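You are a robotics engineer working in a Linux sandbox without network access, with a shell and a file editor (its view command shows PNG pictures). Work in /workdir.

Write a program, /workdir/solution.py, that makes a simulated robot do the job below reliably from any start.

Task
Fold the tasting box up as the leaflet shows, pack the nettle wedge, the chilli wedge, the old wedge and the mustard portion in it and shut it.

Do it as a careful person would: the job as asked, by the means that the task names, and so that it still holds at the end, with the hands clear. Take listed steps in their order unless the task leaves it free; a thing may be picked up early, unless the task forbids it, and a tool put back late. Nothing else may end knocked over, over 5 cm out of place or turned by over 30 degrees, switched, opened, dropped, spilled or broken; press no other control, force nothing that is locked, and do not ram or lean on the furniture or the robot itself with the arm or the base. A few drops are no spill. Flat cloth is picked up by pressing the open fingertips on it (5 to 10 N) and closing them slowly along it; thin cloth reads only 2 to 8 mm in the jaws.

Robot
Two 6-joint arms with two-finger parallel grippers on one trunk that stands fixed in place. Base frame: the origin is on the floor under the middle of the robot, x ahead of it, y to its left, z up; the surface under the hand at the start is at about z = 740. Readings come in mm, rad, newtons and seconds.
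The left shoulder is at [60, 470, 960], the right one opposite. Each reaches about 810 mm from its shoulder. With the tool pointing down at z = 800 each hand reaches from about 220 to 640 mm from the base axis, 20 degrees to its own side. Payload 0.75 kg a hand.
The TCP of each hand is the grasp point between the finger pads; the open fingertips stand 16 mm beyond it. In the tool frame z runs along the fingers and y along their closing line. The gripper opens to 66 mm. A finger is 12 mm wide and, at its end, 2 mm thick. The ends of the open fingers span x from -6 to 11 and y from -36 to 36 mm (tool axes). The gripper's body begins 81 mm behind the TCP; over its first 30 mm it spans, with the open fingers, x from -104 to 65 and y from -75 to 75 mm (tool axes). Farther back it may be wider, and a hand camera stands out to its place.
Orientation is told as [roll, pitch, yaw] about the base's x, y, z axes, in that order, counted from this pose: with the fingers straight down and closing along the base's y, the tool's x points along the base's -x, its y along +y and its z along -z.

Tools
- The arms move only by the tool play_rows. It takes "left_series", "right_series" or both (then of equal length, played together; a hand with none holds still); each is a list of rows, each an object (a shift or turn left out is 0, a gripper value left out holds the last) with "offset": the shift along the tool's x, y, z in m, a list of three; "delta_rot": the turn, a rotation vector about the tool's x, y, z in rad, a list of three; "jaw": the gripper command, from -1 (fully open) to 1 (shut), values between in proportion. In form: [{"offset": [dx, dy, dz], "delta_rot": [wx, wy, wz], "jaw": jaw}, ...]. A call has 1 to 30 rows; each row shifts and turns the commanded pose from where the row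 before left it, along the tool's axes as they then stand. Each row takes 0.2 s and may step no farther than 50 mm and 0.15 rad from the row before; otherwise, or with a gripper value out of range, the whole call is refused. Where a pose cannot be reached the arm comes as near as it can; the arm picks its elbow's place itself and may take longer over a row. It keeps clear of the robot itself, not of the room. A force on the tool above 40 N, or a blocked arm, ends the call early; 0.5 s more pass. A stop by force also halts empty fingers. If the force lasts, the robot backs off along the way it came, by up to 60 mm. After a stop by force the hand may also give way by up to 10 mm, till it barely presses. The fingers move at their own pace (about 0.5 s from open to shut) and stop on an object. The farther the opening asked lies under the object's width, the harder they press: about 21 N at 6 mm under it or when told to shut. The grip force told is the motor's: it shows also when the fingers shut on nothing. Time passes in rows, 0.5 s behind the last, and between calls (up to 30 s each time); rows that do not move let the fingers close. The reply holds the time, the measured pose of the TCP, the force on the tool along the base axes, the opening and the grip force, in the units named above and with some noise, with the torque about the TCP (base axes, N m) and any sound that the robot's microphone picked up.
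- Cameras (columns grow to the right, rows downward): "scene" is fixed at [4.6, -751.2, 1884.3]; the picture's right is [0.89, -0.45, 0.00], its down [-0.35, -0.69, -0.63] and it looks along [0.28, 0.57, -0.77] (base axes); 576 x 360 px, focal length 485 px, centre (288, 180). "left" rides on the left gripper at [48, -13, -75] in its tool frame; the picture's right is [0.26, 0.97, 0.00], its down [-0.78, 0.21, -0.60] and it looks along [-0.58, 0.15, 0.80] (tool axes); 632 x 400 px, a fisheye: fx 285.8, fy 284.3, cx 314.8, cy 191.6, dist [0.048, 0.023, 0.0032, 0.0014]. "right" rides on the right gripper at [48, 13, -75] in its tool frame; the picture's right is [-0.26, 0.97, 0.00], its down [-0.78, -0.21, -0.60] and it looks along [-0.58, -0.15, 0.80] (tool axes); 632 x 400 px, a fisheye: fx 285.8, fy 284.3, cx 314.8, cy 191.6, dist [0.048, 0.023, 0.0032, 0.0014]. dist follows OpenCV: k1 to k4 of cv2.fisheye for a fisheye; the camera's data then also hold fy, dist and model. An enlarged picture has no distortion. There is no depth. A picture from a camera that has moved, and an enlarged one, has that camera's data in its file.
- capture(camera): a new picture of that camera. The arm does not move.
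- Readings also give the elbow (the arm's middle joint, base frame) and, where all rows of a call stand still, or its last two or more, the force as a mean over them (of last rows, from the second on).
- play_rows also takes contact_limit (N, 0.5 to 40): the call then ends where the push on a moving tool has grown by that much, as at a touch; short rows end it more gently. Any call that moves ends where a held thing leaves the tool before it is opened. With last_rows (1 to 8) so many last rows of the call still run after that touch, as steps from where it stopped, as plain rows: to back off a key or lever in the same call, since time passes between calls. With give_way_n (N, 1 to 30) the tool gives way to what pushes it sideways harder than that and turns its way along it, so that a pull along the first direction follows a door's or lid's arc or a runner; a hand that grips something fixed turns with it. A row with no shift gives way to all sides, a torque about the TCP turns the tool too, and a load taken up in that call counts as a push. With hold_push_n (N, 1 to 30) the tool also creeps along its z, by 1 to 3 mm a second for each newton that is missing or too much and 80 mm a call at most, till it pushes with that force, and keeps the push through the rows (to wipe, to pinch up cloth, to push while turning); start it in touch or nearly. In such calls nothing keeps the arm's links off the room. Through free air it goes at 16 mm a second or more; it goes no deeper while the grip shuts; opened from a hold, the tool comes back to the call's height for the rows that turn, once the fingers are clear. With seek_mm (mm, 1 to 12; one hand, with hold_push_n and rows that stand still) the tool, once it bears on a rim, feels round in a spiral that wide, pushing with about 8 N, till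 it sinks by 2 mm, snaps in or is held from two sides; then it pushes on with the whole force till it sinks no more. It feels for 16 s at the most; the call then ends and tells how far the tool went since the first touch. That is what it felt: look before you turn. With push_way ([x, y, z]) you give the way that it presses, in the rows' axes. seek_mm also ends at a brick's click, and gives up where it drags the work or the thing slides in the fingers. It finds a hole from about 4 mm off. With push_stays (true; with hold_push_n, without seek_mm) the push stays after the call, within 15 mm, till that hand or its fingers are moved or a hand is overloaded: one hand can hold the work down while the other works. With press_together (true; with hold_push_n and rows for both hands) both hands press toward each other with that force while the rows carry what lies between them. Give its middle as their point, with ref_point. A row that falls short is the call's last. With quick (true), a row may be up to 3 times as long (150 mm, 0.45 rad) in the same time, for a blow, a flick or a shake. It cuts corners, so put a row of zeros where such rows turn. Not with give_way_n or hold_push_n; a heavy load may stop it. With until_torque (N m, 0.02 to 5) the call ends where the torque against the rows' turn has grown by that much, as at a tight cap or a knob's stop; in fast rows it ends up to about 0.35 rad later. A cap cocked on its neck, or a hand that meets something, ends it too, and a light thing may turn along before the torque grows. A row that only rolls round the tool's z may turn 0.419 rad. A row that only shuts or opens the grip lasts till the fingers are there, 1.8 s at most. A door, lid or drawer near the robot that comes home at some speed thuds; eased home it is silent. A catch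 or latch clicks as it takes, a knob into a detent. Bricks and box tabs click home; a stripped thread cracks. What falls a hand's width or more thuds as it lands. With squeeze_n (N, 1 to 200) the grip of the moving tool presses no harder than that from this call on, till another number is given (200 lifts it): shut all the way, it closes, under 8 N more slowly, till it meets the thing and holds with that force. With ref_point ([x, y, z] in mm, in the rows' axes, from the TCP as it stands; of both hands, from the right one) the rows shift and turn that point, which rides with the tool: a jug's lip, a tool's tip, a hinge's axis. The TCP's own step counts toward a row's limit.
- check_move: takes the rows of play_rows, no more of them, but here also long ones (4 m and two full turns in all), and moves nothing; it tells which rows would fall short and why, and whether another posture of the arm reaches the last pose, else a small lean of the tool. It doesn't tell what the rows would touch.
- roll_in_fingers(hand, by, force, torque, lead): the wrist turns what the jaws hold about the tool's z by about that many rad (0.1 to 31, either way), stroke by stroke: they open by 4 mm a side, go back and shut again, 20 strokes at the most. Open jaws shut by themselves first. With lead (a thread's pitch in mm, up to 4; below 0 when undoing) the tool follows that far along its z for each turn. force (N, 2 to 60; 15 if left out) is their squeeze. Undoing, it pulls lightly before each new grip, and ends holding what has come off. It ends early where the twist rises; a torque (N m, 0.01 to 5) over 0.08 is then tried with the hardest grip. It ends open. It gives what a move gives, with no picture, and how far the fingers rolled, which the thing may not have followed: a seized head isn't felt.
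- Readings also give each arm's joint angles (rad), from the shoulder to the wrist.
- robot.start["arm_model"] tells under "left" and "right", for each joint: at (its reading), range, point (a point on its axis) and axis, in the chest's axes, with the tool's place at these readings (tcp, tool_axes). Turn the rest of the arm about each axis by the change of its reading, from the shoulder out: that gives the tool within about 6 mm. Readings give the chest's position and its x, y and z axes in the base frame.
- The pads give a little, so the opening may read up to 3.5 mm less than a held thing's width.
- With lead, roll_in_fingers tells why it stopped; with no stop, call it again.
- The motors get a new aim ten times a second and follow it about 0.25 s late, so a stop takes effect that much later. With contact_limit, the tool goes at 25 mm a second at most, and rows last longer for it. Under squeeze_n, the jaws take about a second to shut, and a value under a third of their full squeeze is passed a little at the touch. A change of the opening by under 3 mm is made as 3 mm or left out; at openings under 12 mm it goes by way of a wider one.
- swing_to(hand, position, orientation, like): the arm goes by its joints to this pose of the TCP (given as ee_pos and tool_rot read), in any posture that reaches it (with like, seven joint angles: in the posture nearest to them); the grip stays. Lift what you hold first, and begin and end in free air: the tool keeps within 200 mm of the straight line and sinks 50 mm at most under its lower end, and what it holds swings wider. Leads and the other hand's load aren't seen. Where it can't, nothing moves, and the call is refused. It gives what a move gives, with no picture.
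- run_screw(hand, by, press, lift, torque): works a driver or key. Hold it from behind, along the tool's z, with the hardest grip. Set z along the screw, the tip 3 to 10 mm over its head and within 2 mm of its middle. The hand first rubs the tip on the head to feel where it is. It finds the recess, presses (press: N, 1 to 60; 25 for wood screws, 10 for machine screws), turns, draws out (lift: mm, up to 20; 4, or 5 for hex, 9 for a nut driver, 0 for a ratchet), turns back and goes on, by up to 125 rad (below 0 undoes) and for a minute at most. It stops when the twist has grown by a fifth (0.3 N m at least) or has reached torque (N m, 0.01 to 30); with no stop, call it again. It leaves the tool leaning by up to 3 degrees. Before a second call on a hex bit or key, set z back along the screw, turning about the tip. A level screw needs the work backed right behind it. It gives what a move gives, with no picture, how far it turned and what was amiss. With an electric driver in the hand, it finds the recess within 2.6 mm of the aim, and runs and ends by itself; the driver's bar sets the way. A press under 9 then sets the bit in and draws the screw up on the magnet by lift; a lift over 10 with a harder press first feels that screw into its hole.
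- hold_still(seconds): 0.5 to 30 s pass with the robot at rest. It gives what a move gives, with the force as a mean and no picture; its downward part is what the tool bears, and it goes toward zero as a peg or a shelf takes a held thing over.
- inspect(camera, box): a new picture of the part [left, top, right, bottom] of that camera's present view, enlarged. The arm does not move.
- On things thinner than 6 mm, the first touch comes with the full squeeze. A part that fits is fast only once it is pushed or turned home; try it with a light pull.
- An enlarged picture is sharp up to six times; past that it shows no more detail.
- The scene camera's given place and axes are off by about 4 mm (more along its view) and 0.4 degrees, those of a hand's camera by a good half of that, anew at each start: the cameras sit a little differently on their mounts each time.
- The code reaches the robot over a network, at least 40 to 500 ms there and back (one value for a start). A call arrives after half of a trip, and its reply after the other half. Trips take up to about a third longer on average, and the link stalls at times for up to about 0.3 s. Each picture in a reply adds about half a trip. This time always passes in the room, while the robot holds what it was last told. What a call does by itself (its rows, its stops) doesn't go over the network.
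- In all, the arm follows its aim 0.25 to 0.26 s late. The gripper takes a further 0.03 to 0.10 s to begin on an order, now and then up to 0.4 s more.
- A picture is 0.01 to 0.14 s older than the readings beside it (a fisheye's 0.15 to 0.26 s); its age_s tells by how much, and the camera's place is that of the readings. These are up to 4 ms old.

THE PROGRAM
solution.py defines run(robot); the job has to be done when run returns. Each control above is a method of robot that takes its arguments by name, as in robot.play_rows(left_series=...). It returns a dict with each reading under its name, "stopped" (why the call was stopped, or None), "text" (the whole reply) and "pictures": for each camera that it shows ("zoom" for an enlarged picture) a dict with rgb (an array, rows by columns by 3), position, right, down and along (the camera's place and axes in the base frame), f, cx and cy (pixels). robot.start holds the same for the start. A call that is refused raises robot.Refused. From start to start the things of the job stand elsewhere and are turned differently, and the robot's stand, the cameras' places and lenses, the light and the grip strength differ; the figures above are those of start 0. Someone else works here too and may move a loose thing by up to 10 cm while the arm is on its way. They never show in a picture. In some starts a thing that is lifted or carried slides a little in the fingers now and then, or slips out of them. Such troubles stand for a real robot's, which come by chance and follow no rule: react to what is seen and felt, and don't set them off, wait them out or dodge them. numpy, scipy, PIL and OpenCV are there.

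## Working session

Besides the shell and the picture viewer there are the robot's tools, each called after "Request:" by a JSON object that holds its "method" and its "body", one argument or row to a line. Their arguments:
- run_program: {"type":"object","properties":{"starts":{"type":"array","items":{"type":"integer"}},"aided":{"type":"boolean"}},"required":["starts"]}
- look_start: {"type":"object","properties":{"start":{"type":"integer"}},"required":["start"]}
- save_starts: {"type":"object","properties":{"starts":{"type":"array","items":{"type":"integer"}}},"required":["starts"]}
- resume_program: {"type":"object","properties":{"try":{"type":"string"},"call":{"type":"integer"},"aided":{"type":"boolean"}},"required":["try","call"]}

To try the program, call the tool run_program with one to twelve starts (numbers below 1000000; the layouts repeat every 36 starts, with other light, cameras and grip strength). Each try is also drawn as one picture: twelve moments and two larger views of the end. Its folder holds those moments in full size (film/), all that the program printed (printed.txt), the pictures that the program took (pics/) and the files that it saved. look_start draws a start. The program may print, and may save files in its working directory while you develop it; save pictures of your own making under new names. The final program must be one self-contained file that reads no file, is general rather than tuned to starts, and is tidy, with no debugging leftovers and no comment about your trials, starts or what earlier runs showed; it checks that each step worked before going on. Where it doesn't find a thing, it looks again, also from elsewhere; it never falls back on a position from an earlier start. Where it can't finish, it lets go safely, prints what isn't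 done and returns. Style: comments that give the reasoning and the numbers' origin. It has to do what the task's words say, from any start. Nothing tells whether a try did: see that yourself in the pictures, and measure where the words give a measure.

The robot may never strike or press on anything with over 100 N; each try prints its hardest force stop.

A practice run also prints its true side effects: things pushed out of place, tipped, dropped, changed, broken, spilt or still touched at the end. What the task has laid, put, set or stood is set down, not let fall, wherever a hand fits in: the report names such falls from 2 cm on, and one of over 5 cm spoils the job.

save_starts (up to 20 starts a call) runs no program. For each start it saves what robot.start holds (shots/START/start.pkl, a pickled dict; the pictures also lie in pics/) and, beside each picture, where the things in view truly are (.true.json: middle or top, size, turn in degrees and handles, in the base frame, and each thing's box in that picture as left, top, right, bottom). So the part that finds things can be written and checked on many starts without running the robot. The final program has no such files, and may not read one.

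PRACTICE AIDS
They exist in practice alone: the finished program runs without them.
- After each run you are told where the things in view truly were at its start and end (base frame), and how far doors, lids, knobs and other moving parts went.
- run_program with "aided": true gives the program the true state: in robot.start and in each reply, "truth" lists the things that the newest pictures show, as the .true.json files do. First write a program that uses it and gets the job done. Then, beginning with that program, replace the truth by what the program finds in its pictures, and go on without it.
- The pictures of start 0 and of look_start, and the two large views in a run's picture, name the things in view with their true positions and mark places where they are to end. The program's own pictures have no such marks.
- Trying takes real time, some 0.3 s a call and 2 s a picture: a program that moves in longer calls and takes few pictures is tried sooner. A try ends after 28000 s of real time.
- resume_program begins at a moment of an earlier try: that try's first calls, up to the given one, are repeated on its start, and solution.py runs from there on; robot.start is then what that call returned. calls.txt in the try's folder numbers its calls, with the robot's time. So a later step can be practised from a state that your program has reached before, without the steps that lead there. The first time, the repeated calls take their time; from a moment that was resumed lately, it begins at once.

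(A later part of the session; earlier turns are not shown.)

Request:
{"method": "run_program", "body": {
  "starts": [91,20,64,78,95],
  "aided": true
}}

```text
start 91: the program ran to its end; ended at 444 s after 230 calls; force stops 0; side effects: none; picture: runs/113_start91/film.png
truly, at the start (base frame, mm): tasting box middle [412.0, -79.0, 741.0], turned -177.0 degrees; nettle wedge middle [682.0, 226.0, 752.0], turned -159.0 degrees; tasting box inside top [412.0, -81.0, 743.0], turned -177.0 degrees; chilli wedge middle [482.0, 326.0, 752.0], turned -71.0 degrees; old wedge middle [643.0, -499.0, 752.0], turned 60.0 degrees; mustard portion middle [409.0, -524.0, 752.0], turned 114.0 degrees; tasting box right back ear middle [301.0, -208.0, 741.0], turned to 0.0 degrees (shut 90.0, open 0.0); tasting box back wall middle [419.0, -202.0, 741.0], turned to -0.0 degrees (shut 90.0, open 0.0); tasting box inner wall middle [401.0, 103.0, 741.0], turned to -0.0 degrees (shut 90.0, open 0.0); tasting box wall top middle [403.0, 74.0, 741.0], turned to -0.0 degrees (shut 90.0, open 0.0); tasting box right front ear middle [287.0, 36.0, 741.0], turned to -0.0 degrees (shut 90.0, open 0.0); tasting box front wall middle [405.0, 44.0, 741.0], turned to -0.0 degrees (shut 90.0, open 0.0); tasting box right side middle [294.0, -86.0, 741.0], turned to -0.0 degrees (shut 90.0, open 0.0); tasting box right lid wing middle [319.0, -330.0, 741.0], turned to 0.0 degrees (shut 90.0, open 0.0); tasting box lid middle [426.0, -320.0, 741.0], turned to 0.0 degrees (shut 90.0, open 0.0); tasting box left back ear middle [537.0, -194.0, 741.0], turned to 0.0 degrees (shut 90.0, open 0.0)
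truly, at the end (base frame, mm): tasting box middle [390.0, 146.0, 742.0], turned 179.0 degrees; nettle wedge middle [682.0, 226.0, 752.0], turned -159.0 degrees; tasting box inside top [390.0, 144.0, 743.0], turned 179.0 degrees; chilli wedge middle [476.0, 370.0, 752.0], turned -1.0 degrees; old wedge middle [643.0, -499.0, 752.0], turned 60.0 degrees; mustard portion middle [409.0, -524.0, 752.0], turned 114.0 degrees; tasting box back wall middle [387.0, 22.0, 742.0], turned to -0.0 degrees (shut 90.0, open 0.0); tasting box lid flap middle [382.0, -209.0, 742.0], turned to 0.1 degrees (shut 90.0, open 0.0); tasting box right back ear middle [269.0, 26.0, 742.0], turned to 0.0 degrees (shut 90.0, open 0.0); tasting box lid middle [384.0, -95.0, 741.0], turned to 0.0 degrees (shut 90.0, open 0.0); tasting box right side middle [272.0, 149.0, 742.0], turned to 0.0 degrees (shut 90.0, open 0.0); tasting box left back ear middle [505.0, 20.0, 742.0], turned to 0.0 degrees (shut 90.0, open 0.0); tasting box right lid wing middle [276.0, -96.0, 742.0], turned to 0.1 degrees (shut 90.0, open 0.0); tasting box left lid wing middle [491.0, -102.0, 749.0], turned to 20.2 degrees (shut 90.0, open 0.0); tasting box left side middle [508.0, 143.0, 742.0], turned to 0.8 degrees (shut 90.0, open 0.0); tasting box front wall middle [393.0, 269.0, 742.0], turned to -0.0 degrees (shut 90.0, open 0.0)
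truly, parts that move: tasting box right back ear turns from 90 (shut) to 0 (open) degrees: 0 at the start, 0 to 0 on the way, 0 at the end; tasting box back wall turns from 90 (shut) to 0 (open) degrees: -0 at the start, -0.1 to -0 on the way, -0 at the end; tasting box inner wall turns from 90 (shut) to 0 (open) degrees: -0 at the start, -0 to 0.1 on the way, 0.1 at the end; tasting box wall top turns from 90 (shut) to 0 (open) degrees: -0 at the start, -0 to -0 on the way, 0 at the end; tasting box right front ear turns from 90 (shut) to 0 (open) degrees: -0 at the start, -0 to -0 on the way, 0 at the end; tasting box front wall turns from 90 (shut) to 0 (open) degrees: -0 at the start, -0 to 0.1 on the way, -0 at the end; tasting box right side turns from 90 (shut) to 0 (open) degrees: -0 at the start, -0 to -0 on the way, 0 at the end; tasting box right lid wing turns from 90 (shut) to 0 (open) degrees: 0 at the start, 0 to 0.1 on the way, 0.1 at the end
RES [(0.0, 0.0, 0.8, 0.8), (15.7, 5.0, 45.3, 20.2)]

start 20: the program ran to its end; ended at 425 s after 222 calls; force stops 0; side effects: none; picture: runs/113_start20/film.png
truly, at the start (base frame, mm): tasting box middle [452.0, 59.0, 741.0], turned -175.0 degrees; nettle wedge middle [487.0, 437.0, 752.0], turned -114.0 degrees; tasting box inside top [452.0, 57.0, 743.0], turned -175.0 degrees; chilli wedge middle [728.0, 390.0, 752.0], turned 87.0 degrees; old wedge middle [590.0, -376.0, 752.0], turned 6.0 degrees; mustard portion middle [294.0, -316.0, 752.0], turned 75.0 degrees; tasting box right front ear middle [324.0, 171.0, 741.0], turned to -0.0 degrees (shut 90.0, open 0.0); tasting box front wall middle [441.0, 182.0, 741.0], turned to -0.0 degrees (shut 90.0, open 0.0); tasting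 box wall top middle [438.0, 211.0, 741.0], turned to -0.0 degrees (shut 90.0, open 0.0); tasting box inner wall middle [436.0, 241.0, 741.0], turned to -0.0 degrees (shut 90.0, open 0.0); tasting box right lid wing middle [366.0, -195.0, 741.0], turned to 0.0 degrees (shut 90.0, open 0.0); tasting box right back ear middle [345.0, -74.0, 741.0], turned to 0.0 degrees (shut 90.0, open 0.0); tasting box right side middle [334.0, 48.0, 741.0], turned to 0.0 degrees (shut 90.0, open 0.0); tasting box lid middle [473.0, -182.0, 741.0], turned to 0.0 degrees (shut 90.0, open 0.0); tasting box left front ear middle [559.0, 191.0, 741.0], turned to -0.0 degrees (shut 90.0, open 0.0); tasting box back wall middle [463.0, -64.0, 741.0], turned to -0.0 degrees (shut 90.0, open 0.0)
truly, at the end (base frame, mm): tasting box middle [413.0, 149.0, 742.0], turned 177.0 degrees; nettle wedge middle [487.0, 437.0, 752.0], turned -114.0 degrees; tasting box inside top [413.0, 147.0, 743.0], turned 177.0 degrees; chilli wedge middle [728.0, 390.0, 752.0], turned 87.0 degrees; old wedge middle [590.0, -376.0, 752.0], turned 6.0 degrees; mustard portion middle [351.0, -388.0, 752.0], turned 75.0 degrees; tasting box lid flap middle [393.0, -205.0, 742.0], turned to 0.1 degrees (shut 90.0, open 0.0); tasting box back wall middle [406.0, 26.0, 742.0], turned to -0.0 degrees (shut 90.0, open 0.0); tasting box right back ear middle [288.0, 34.0, 742.0], turned to 0.0 degrees (shut 90.0, open 0.0); tasting box lid middle [399.0, -92.0, 741.0], turned to 0.0 degrees (shut 90.0, open 0.0); tasting box right side middle [295.0, 156.0, 742.0], turned to 0.0 degrees (shut 90.0, open 0.0); tasting box left back ear middle [523.0, 20.0, 748.0], turned to 0.0 degrees (shut 90.0, open 0.0); tasting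 box right lid wing middle [291.0, -89.0, 742.0], turned to 0.1 degrees (shut 90.0, open 0.0); tasting box left side middle [531.0, 142.0, 748.0], turned to 13.8 degrees (shut 90.0, open 0.0); tasting box left lid wing middle [506.0, -102.0, 748.0], turned to 19.0 degrees (shut 90.0, open 0.0); tasting box front wall middle [421.0, 272.0, 742.0], turned to -0.0 degrees (shut 90.0, open 0.0)
truly, parts that move: tasting box right front ear turns from 90 (shut) to 0 (open) degrees: -0 at the start, -0 to -0 on the way, 0 at the end; tasting box front wall turns from 90 (shut) to 0 (open) degrees: -0 at the start, -0 to 0.1 on the way, -0 at the end; tasting box wall top turns from 90 (shut) to 0 (open) degrees: -0 at the start, -0 to 0.1 on the way, 0 at the end; tasting box inner wall turns from 90 (shut) to 0 (open) degrees: -0 at the start, -0 to -0 on the way, 0 at the end; tasting box right lid wing turns from 90 (shut) to 0 (open) degrees: 0 at the start, 0 to 0.1 on the way, 0.1 at the end; tasting box right back ear turns from 90 (shut) to 0 (open) degrees: 0 at the start, 0 to 0 on the way, 0 at the end; tasting box right side turns from 90 (shut) to 0 (open) degrees: 0 at the start, 0 to 0 on the way, 0 at the end; tasting box lid turns from 90 (shut) to 0 (open) degrees: 0 at the start, 0 to 0.1 on the way, 0 at the end
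RES [(15.0, 0.6, 37.8, 13.8), (16.2, 5.0, 42.5, 19.0)]

start 64: the program ran to its end; ended at 420 s after 219 calls; force stops 0; side effects: none; picture: runs/113_start64/film.png
truly, at the start (base frame, mm): tasting box middle [442.0, 73.0, 741.0], turned 165.0 degrees; nettle wedge middle [547.0, 342.0, 752.0], turned -67.0 degrees; tasting box inside top [442.0, 71.0, 743.0], turned 165.0 degrees; chilli wedge middle [399.0, 474.0, 752.0], turned -75.0 degrees; old wedge middle [570.0, -259.0, 752.0], turned 139.0 degrees; mustard portion middle [597.0, -463.0, 752.0], turned 82.0 degrees; tasting box lid middle [378.0, -160.0, 741.0], turned to 0.0 degrees (shut 90.0, open 0.0); tasting box left lid wing middle [481.0, -192.0, 741.0], turned to 0.0 degrees (shut 90.0, open 0.0); tasting box back wall middle [409.0, -46.0, 741.0], turned to -0.0 degrees (shut 90.0, open 0.0); tasting box right lid wing middle [273.0, -134.0, 741.0], turned to 0.0 degrees (shut 90.0, open 0.0); tasting box lid flap middle [347.0, -269.0, 741.0], turned to 0.0 degrees (shut 90.0, open 0.0); tasting box left back ear middle [523.0, -77.0, 741.0], turned to 0.0 degrees (shut 90.0, open 0.0); tasting box right back ear middle [296.0, -14.0, 741.0], turned to 0.0 degrees (shut 90.0, open 0.0); tasting box right side middle [328.0, 104.0, 741.0], turned to 0.0 degrees (shut 90.0, open 0.0); tasting box right front ear middle [361.0, 223.0, 741.0], turned to -0.0 degrees (shut 90.0, open 0.0); tasting box front wall middle [475.0, 192.0, 741.0], turned to -0.0 degrees (shut 90.0, open 0.0)
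truly, at the end (base frame, mm): tasting box middle [410.0, 143.0, 742.0], turned 177.0 degrees; nettle wedge middle [547.0, 342.0, 752.0], turned -67.0 degrees; tasting box inside top [410.0, 142.0, 743.0], turned 177.0 degrees; chilli wedge middle [399.0, 474.0, 752.0], turned -75.0 degrees; old wedge middle [503.0, -391.0, 752.0], turned -178.0 degrees; mustard portion middle [597.0, -463.0, 752.0], turned 82.0 degrees; tasting box lid flap middle [391.0, -211.0, 742.0], turned to 0.1 degrees (shut 90.0, open 0.0); tasting box back wall middle [403.0, 20.0, 742.0], turned to -0.0 degrees (shut 90.0, open 0.0); tasting box right back ear middle [285.0, 27.0, 742.0], turned to 0.0 degrees (shut 90.0, open 0.0); tasting box lid middle [397.0, -98.0, 741.0], turned to 0.0 degrees (shut 90.0, open 0.0); tasting box right side middle [292.0, 150.0, 742.0], turned to 0.0 degrees (shut 90.0, open 0.0); tasting box left back ear middle [520.0, 15.0, 748.0], turned to 0.0 degrees (shut 90.0, open 0.0); tasting box right lid wing middle [289.0, -95.0, 742.0], turned to 0.1 degrees (shut 90.0, open 0.0); tasting box left side middle [527.0, 137.0, 748.0], turned to 13.7 degrees (shut 90.0, open 0.0); tasting box left lid wing middle [504.0, -107.0, 748.0], turned to 17.9 degrees (shut 90.0, open 0.0); tasting box front wall middle [416.0, 266.0, 741.0], turned to -0.0 degrees (shut 90.0, open 0.0)
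truly, parts that move: tasting box lid turns from 90 (shut) to 0 (open) degrees: 0 at the start, 0 to 0.1 on the way, 0 at the end; tasting box left lid wing turns from 90 (shut) to 0 (open) degrees: 0 at the start, 0 to 42 on the way, 17.9 at the end; tasting box back wall turns from 90 (shut) to 0 (open) degrees: -0 at the start, -0.1 to -0 on the way, -0 at the end; tasting box right lid wing turns from 90 (shut) to 0 (open) degrees: 0 at the start, 0 to 0.1 on the way, 0.1 at the end; tasting box lid flap turns from 90 (shut) to 0 (open) degrees: 0 at the start, 0 to 0.1 on the way, 0.1 at the end; tasting box left back ear turns from 90 (shut) to 0 (open) degrees: 0 at the start, 0 to 0 on the way, 0 at the end; tasting box right back ear turns from 90 (shut) to 0 (open) degrees: 0 at the start, 0 to 0 on the way, 0 at the end; tasting box right side turns from 90 (shut) to 0 (open) degrees: 0 at the start, 0 to 0 on the way, 0 at the end
RES [(15.6, 4.5, 34.9, 13.7), (15.1, 3.8, 42.0, 17.9)]

start 78: the program ran to its end; ended at 473 s after 235 calls; force stops 0; side effects: none; picture: runs/113_start78/film.png
truly, at the start (base frame, mm): tasting box middle [422.0, -38.0, 741.0], turned 146.0 degrees; nettle wedge middle [486.0, 274.0, 752.0], turned 7.0 degrees; tasting box inside top [421.0, -39.0, 743.0], turned 146.0 degrees; chilli wedge middle [300.0, 385.0, 752.0], turned -33.0 degrees; old wedge middle [345.0, -456.0, 752.0], turned 77.0 degrees; mustard portion middle [485.0, -396.0, 752.0], turned -85.0 degrees; tasting box left lid wing middle [374.0, -301.0, 741.0], turned to 0.0 degrees (shut 90.0, open 0.0); tasting box left back ear middle [451.0, -205.0, 741.0], turned to 0.0 degrees (shut 90.0, open 0.0); tasting box right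 side middle [325.0, 29.0, 741.0], turned to 0.0 degrees (shut 90.0, open 0.0); tasting box right front ear middle [394.0, 130.0, 741.0], turned to -0.0 degrees (shut 90.0, open 0.0); tasting box lid middle [287.0, -237.0, 741.0], turned to 0.0 degrees (shut 90.0, open 0.0); tasting box front wall middle [492.0, 64.0, 741.0], turned to -0.0 degrees (shut 90.0, open 0.0); tasting box back wall middle [353.0, -140.0, 741.0], turned to -0.0 degrees (shut 90.0, open 0.0); tasting box wall top middle [508.0, 89.0, 741.0], turned to -0.0 degrees (shut 90.0, open 0.0); tasting box right back ear middle [256.0, -73.0, 741.0], turned to 0.0 degrees (shut 90.0, open 0.0); tasting box left side middle [520.0, -104.0, 741.0], turned to 0.0 degrees (shut 90.0, open 0.0)
truly, at the end (base frame, mm): tasting box middle [400.0, 150.0, 742.0], turned 179.0 degrees; nettle wedge middle [477.0, 375.0, 752.0], turned -1.0 degrees; tasting box inside top [400.0, 149.0, 743.0], turned 179.0 degrees; chilli wedge middle [299.0, 397.0, 752.0], turned -29.0 degrees; old wedge middle [345.0, -456.0, 752.0], turned 77.0 degrees; mustard portion middle [485.0, -396.0, 752.0], turned -85.0 degrees; tasting box lid flap middle [397.0, -204.0, 742.0], turned to 0.1 degrees (shut 90.0, open 0.0); tasting box back wall middle [399.0, 27.0, 742.0], turned to -0.0 degrees (shut 90.0, open 0.0); tasting box right back ear middle [281.0, 29.0, 742.0], turned to 0.0 degrees (shut 90.0, open 0.0); tasting box lid middle [398.0, -91.0, 741.0], turned to 0.0 degrees (shut 90.0, open 0.0); tasting box right side middle [282.0, 151.0, 742.0], turned to 0.0 degrees (shut 90.0, open 0.0); tasting box left back ear middle [516.0, 27.0, 748.0], turned to 0.0 degrees (shut 90.0, open 0.0); tasting box right lid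 wing middle [290.0, -94.0, 742.0], turned to 0.1 degrees (shut 90.0, open 0.0); tasting box left side middle [518.0, 149.0, 748.0], turned to 14.3 degrees (shut 90.0, open 0.0); tasting box left lid wing middle [505.0, -96.0, 749.0], turned to 20.1 degrees (shut 90.0, open 0.0); tasting box front wall middle [401.0, 274.0, 742.0], turned to -0.0 degrees (shut 90.0, open 0.0)
truly, parts that move: tasting box left lid wing turns from 90 (shut) to 0 (open) degrees: 0 at the start, 0 to 44.8 on the way, 20.1 at the end; tasting box left back ear turns from 90 (shut) to 0 (open) degrees: 0 at the start, 0 to 0 on the way, 0 at the end; tasting box right side turns from 90 (shut) to 0 (open) degrees: 0 at the start, 0 to 0 on the way, 0 at the end; tasting box right front ear turns from 90 (shut) to 0 (open) degrees: -0 at the start, -0 to -0 on the way, 0 at the end; tasting box lid turns from 90 (shut) to 0 (open) degrees: 0 at the start, 0 to 0.1 on the way, 0 at the end; tasting box front wall turns from 90 (shut) to 0 (open) degrees: -0 at the start, -0 to 0.1 on the way, -0 at the end; tasting box back wall turns from 90 (shut) to 0 (open) degrees: -0 at the start, -0.1 to -0 on the way, -0 at the end; tasting box wall top turns from 90 (shut) to 0 (open) degrees: -0 at the start, -0 to -0 on the way, 0 at the end
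RES [(13.8, 0.7, 38.1, 14.3), (15.9, 4.8, 44.8, 20.1)]

start 95: the program ran to its end; ended at 448 s after 230 calls; force stops 0; side effects: none; picture: runs/113_start95/film.png
truly, at the start (base frame, mm): tasting box middle [357.0, 64.0, 741.0], turned -169.0 degrees; nettle wedge middle [540.0, 306.0, 752.0], turned -150.0 degrees; tasting box inside top [357.0, 63.0, 743.0], turned -169.0 degrees; chilli wedge middle [485.0, 514.0, 752.0], turned 5.0 degrees; old wedge middle [548.0, -404.0, 752.0], turned -163.0 degrees; mustard portion middle [634.0, -253.0, 752.0], turned -159.0 degrees; tasting box back wall middle [381.0, -56.0, 741.0], turned to -0.0 degrees (shut 90.0, open 0.0); tasting box right back ear middle [265.0, -79.0, 741.0], turned to 0.0 degrees (shut 90.0, open 0.0); tasting box lid middle [404.0, -172.0, 741.0], turned to 0.0 degrees (shut 90.0, open 0.0); tasting box right lid wing middle [298.0, -197.0, 741.0], turned to 0.0 degrees (shut 90.0, open 0.0); tasting box wall top middle [327.0, 215.0, 741.0], turned to -0.0 degrees (shut 90.0, open 0.0); tasting box front wall middle [333.0, 185.0, 741.0], turned to -0.0 degrees (shut 90.0, open 0.0); tasting box inner wall middle [322.0, 244.0, 741.0], turned to -0.0 degrees (shut 90.0, open 0.0); tasting box left front ear middle [449.0, 208.0, 741.0], turned to -0.0 degrees (shut 90.0, open 0.0); tasting box right side middle [241.0, 42.0, 741.0], turned to 0.0 degrees (shut 90.0, open 0.0); tasting box left back ear middle [496.0, -33.0, 741.0], turned to 0.0 degrees (shut 90.0, open 0.0)
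truly, at the end (base frame, mm): tasting box middle [404.0, 145.0, 742.0], turned 178.0 degrees; nettle wedge middle [544.0, 335.0, 752.0], turned -157.0 degrees; tasting box inside top [404.0, 144.0, 743.0], turned 178.0 degrees; chilli wedge middle [485.0, 514.0, 752.0], turned 5.0 degrees; old wedge middle [548.0, -404.0, 752.0], turned -163.0 degrees; mustard portion middle [634.0, -253.0, 752.0], turned -159.0 degrees; tasting box back wall middle [400.0, 22.0, 742.0], turned to -0.0 degrees (shut 90.0, open 0.0); tasting box lid flap middle [391.0, -209.0, 742.0], turned to 0.1 degrees (shut 90.0, open 0.0); tasting box right back ear middle [282.0, 27.0, 742.0], turned to 0.0 degrees (shut 90.0, open 0.0); tasting box lid middle [395.0, -96.0, 741.0], turned to 0.0 degrees (shut 90.0, open 0.0); tasting box right side middle [286.0, 150.0, 742.0], turned to 0.0 degrees (shut 90.0, open 0.0); tasting box left back ear middle [518.0, 19.0, 742.0], turned to 0.0 degrees (shut 90.0, open 0.0); tasting box right lid wing middle [287.0, -95.0, 742.0], turned to 0.1 degrees (shut 90.0, open 0.0); tasting box left lid wing middle [502.0, -103.0, 749.0], turned to 20.3 degrees (shut 90.0, open 0.0); tasting box left side middle [522.0, 141.0, 742.0], turned to 0.0 degrees (shut 90.0, open 0.0); tasting box front wall middle [408.0, 269.0, 742.0], turned to -0.0 degrees (shut 90.0, open 0.0)
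truly, parts that move: tasting box back wall turns from 90 (shut) to 0 (open) degrees: -0 at the start, -0.1 to 0.1 on the way, -0 at the end; tasting box right back ear turns from 90 (shut) to 0 (open) degrees: 0 at the start, 0 to 0 on the way, 0 at the end; tasting box lid turns from 90 (shut) to 0 (open) degrees: 0 at the start, -0.1 to 0.1 on the way, 0 at the end; tasting box right lid wing turns from 90 (shut) to 0 (open) degrees: 0 at the start, 0 to 0.1 on the way, 0.1 at the end; tasting box wall top turns from 90 (shut) to 0 (open) degrees: -0 at the start, -0 to 0.1 on the way, 0 at the end; tasting box front wall turns from 90 (shut) to 0 (open) degrees: -0 at the start, -0 to 0.1 on the way, -0 at the end; tasting box inner wall turns from 90 (shut) to 0 (open) degrees: -0 at the start, -0 to 0.1 on the way, 0 at the end; tasting box left front ear turns from 90 (shut) to 0 (open) degrees: -0 at the start, -0 to -0 on the way, 0 at the end
RES [(0.2, 0.2, 0.0, 0.0), (16.3, 5.3, 44.9, 20.3)]
```

```bash
cd /workdir; rm -rf runs/113_*/pics; for s in 91 95 20 ; do echo == $s; grep -E "^  (fS) |call|TROUB" runs/113_start$s/log.txt | cut -c1-140; done
```

```text
== 91
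  fS edge w65.9 in(-11.3,5.5) out(54.4,1.0) g0 F[-4.8  0.1 -4.7] ang -0.0 lost 1.00
  fS sq5 w63.6 in(-9.6,3.9) out(54.0,2.1) g6 F[-4.  -0.6 -9.5] ang 1.0 lost 1.12
  fS top10 w48.0 in(-11.2,3.8) out(36.2,11.5) g0 F[  2.1  -6.7 -31.8] ang 0.0 lost 11.51
  fS held w39.8 in(-10.8,3.7) out(28.5,9.9) g0 F[  5.2  -8.4 -33.6] ang 0.0 lost 9.86
  fS back w41.3 in(-10.6,3.5) out(30.6,4.3) g1 F[  3.5  -7.5 -32.1] ang 0.0 lost 4.29
  fS open w49.1 in(-10.5,14.9) out(38.6,16.3) g0 F[-1.5  0.3 -1.6] ang 0.0 lost 16.29
  fS edge w64.7 in(-12.0,5.5) out(52.5,0.9) g1 F[-4.1 -0.  -5. ] ang 0.0 lost 0.89
  fS sq5 w58.1 in(-7.9,3.8) out(50.2,2.3) g7 F[-5.6  0.7 -8.4] ang 1.1 lost 1.30
  fS top30 w39.4 in(-13.1,4.0) out(21.4,23.1) g0 F[  4.7  -7.5 -30.9] ang 0.8 lost 22.33
  fS back w41.3 in(-13.0,3.5) out(27.7,10.4) g0 F[  3.5  -7.2 -31.8] ang 0.8 lost 9.64
  fS open w49.1 in(-14.2,12.4) out(34.2,20.6) g0 F[-0.7 -0.4 -0.8] ang 0.8 lost 19.86
== 95
  fS edge w65.9 in(-12.4,5.0) out(53.3,0.6) g0 F[-4.3 -0.  -4.7] ang 0.0 lost 0.64
  fS sq5 w65.7 in(-12.6,3.3) out(53.1,1.6) g6 F[-4.1 -0.3 -9. ] ang 1.2 lost 0.50
  fS top10 w40.3 in(-14.3,3.3) out(25.5,9.5) g0 F[  6.1  -8.7 -34.1] ang 0.2 lost 9.27
  fS held w40.1 in(-14.4,3.2) out(25.2,9.5) g0 F[  6.1  -8.7 -34.2] ang 0.2 lost 9.30
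  fS back w42.2 in(-13.7,3.0) out(28.5,4.1) g1 F[  3.9  -7.6 -32.4] ang 0.2 lost 3.93
  fS open w50.2 in(-14.2,14.3) out(36.0,16.1) g0 F[-1.   0.1 -1.9] ang 0.2 lost 15.88
  fS edge w64.6 in(-13.7,5.4) out(50.7,0.7) g1 F[-2.8 -0.6 -5.7] ang 0.2 lost 0.55
  fS sq5 w65.2 in(-15.0,3.3) out(50.2,1.6) g6 F[-4.5  0.2 -8.6] ang 1.2 lost 0.45
  fS top30 w40.9 in(-16.8,3.6) out(18.9,23.4) g0 F[  5.2  -7.4 -31.3] ang 0.0 lost 23.39
  fS back w42.9 in(-16.5,3.1) out(25.8,10.4) g0 F[  3.5  -7.2 -31.9] ang 0.0 lost 10.39
  fS open w50.9 in(-15.9,15.2) out(34.2,24.5) g0 F[-1.2  0.1 -2.8] ang 0.0 lost 24.48
== 20
  fS edge w66.0 in(-13.0,4.6) out(52.9,-0.1) g0 F[-3.  -1.3 -5.2] ang -0.0 lost -0.10
  fS sq5 w63.6 in(-11.0,2.8) out(52.5,0.8) g5 F[-4.1 -0.9 -8.7] ang 0.8 lost 0.03
  fS top10 w62.8 in(-11.2,3.0) out(50.7,13.7) g11 F[ -7.4  -1.4 -25.4] ang 15.0 lost -0.16
  fS held w62.7 in(-11.4,3.1) out(50.4,13.8) g12 F[ -7.   -1.6 -25.7] ang 15.0 lost -0.04
  fS back w63.2 in(-11.3,2.8) out(51.8,6.0) g13 F[ -7.9  -1.2 -24.5] ang 6.3 lost 0.10
  fS open w66.0 in(-10.3,11.0) out(55.6,14.5) g0 F[-2.1  1.   1. ] ang 0.6 lost 13.95
  fS edge w66.0 in(-10.3,4.5) out(55.5,-0.1) g0 F[-5.5 -0.  -3.8] ang 0.6 lost -0.63
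  fS sq5 w61.7 in(-9.8,2.7) out(51.9,0.3) g8 F[ -1.7  -2.3 -10.1] ang 0.8 lost -0.43
  fS top30 w57.2 in(-8.5,4.0) out(41.2,32.5) g9 F[ -3.8  -3.2 -27.6] ang 37.8 lost -0.32
  fS back w54.6 in(-4.1,3.1) out(49.5,13.5) g14 F[ -8.8  -0.5 -23.6] ang 13.9 lost 0.62
  fS open w62.6 in(-5.1,9.7) out(56.3,21.8) g0 F[-3.9  2.2  2.9] ang 13.8 lost 9.01
```

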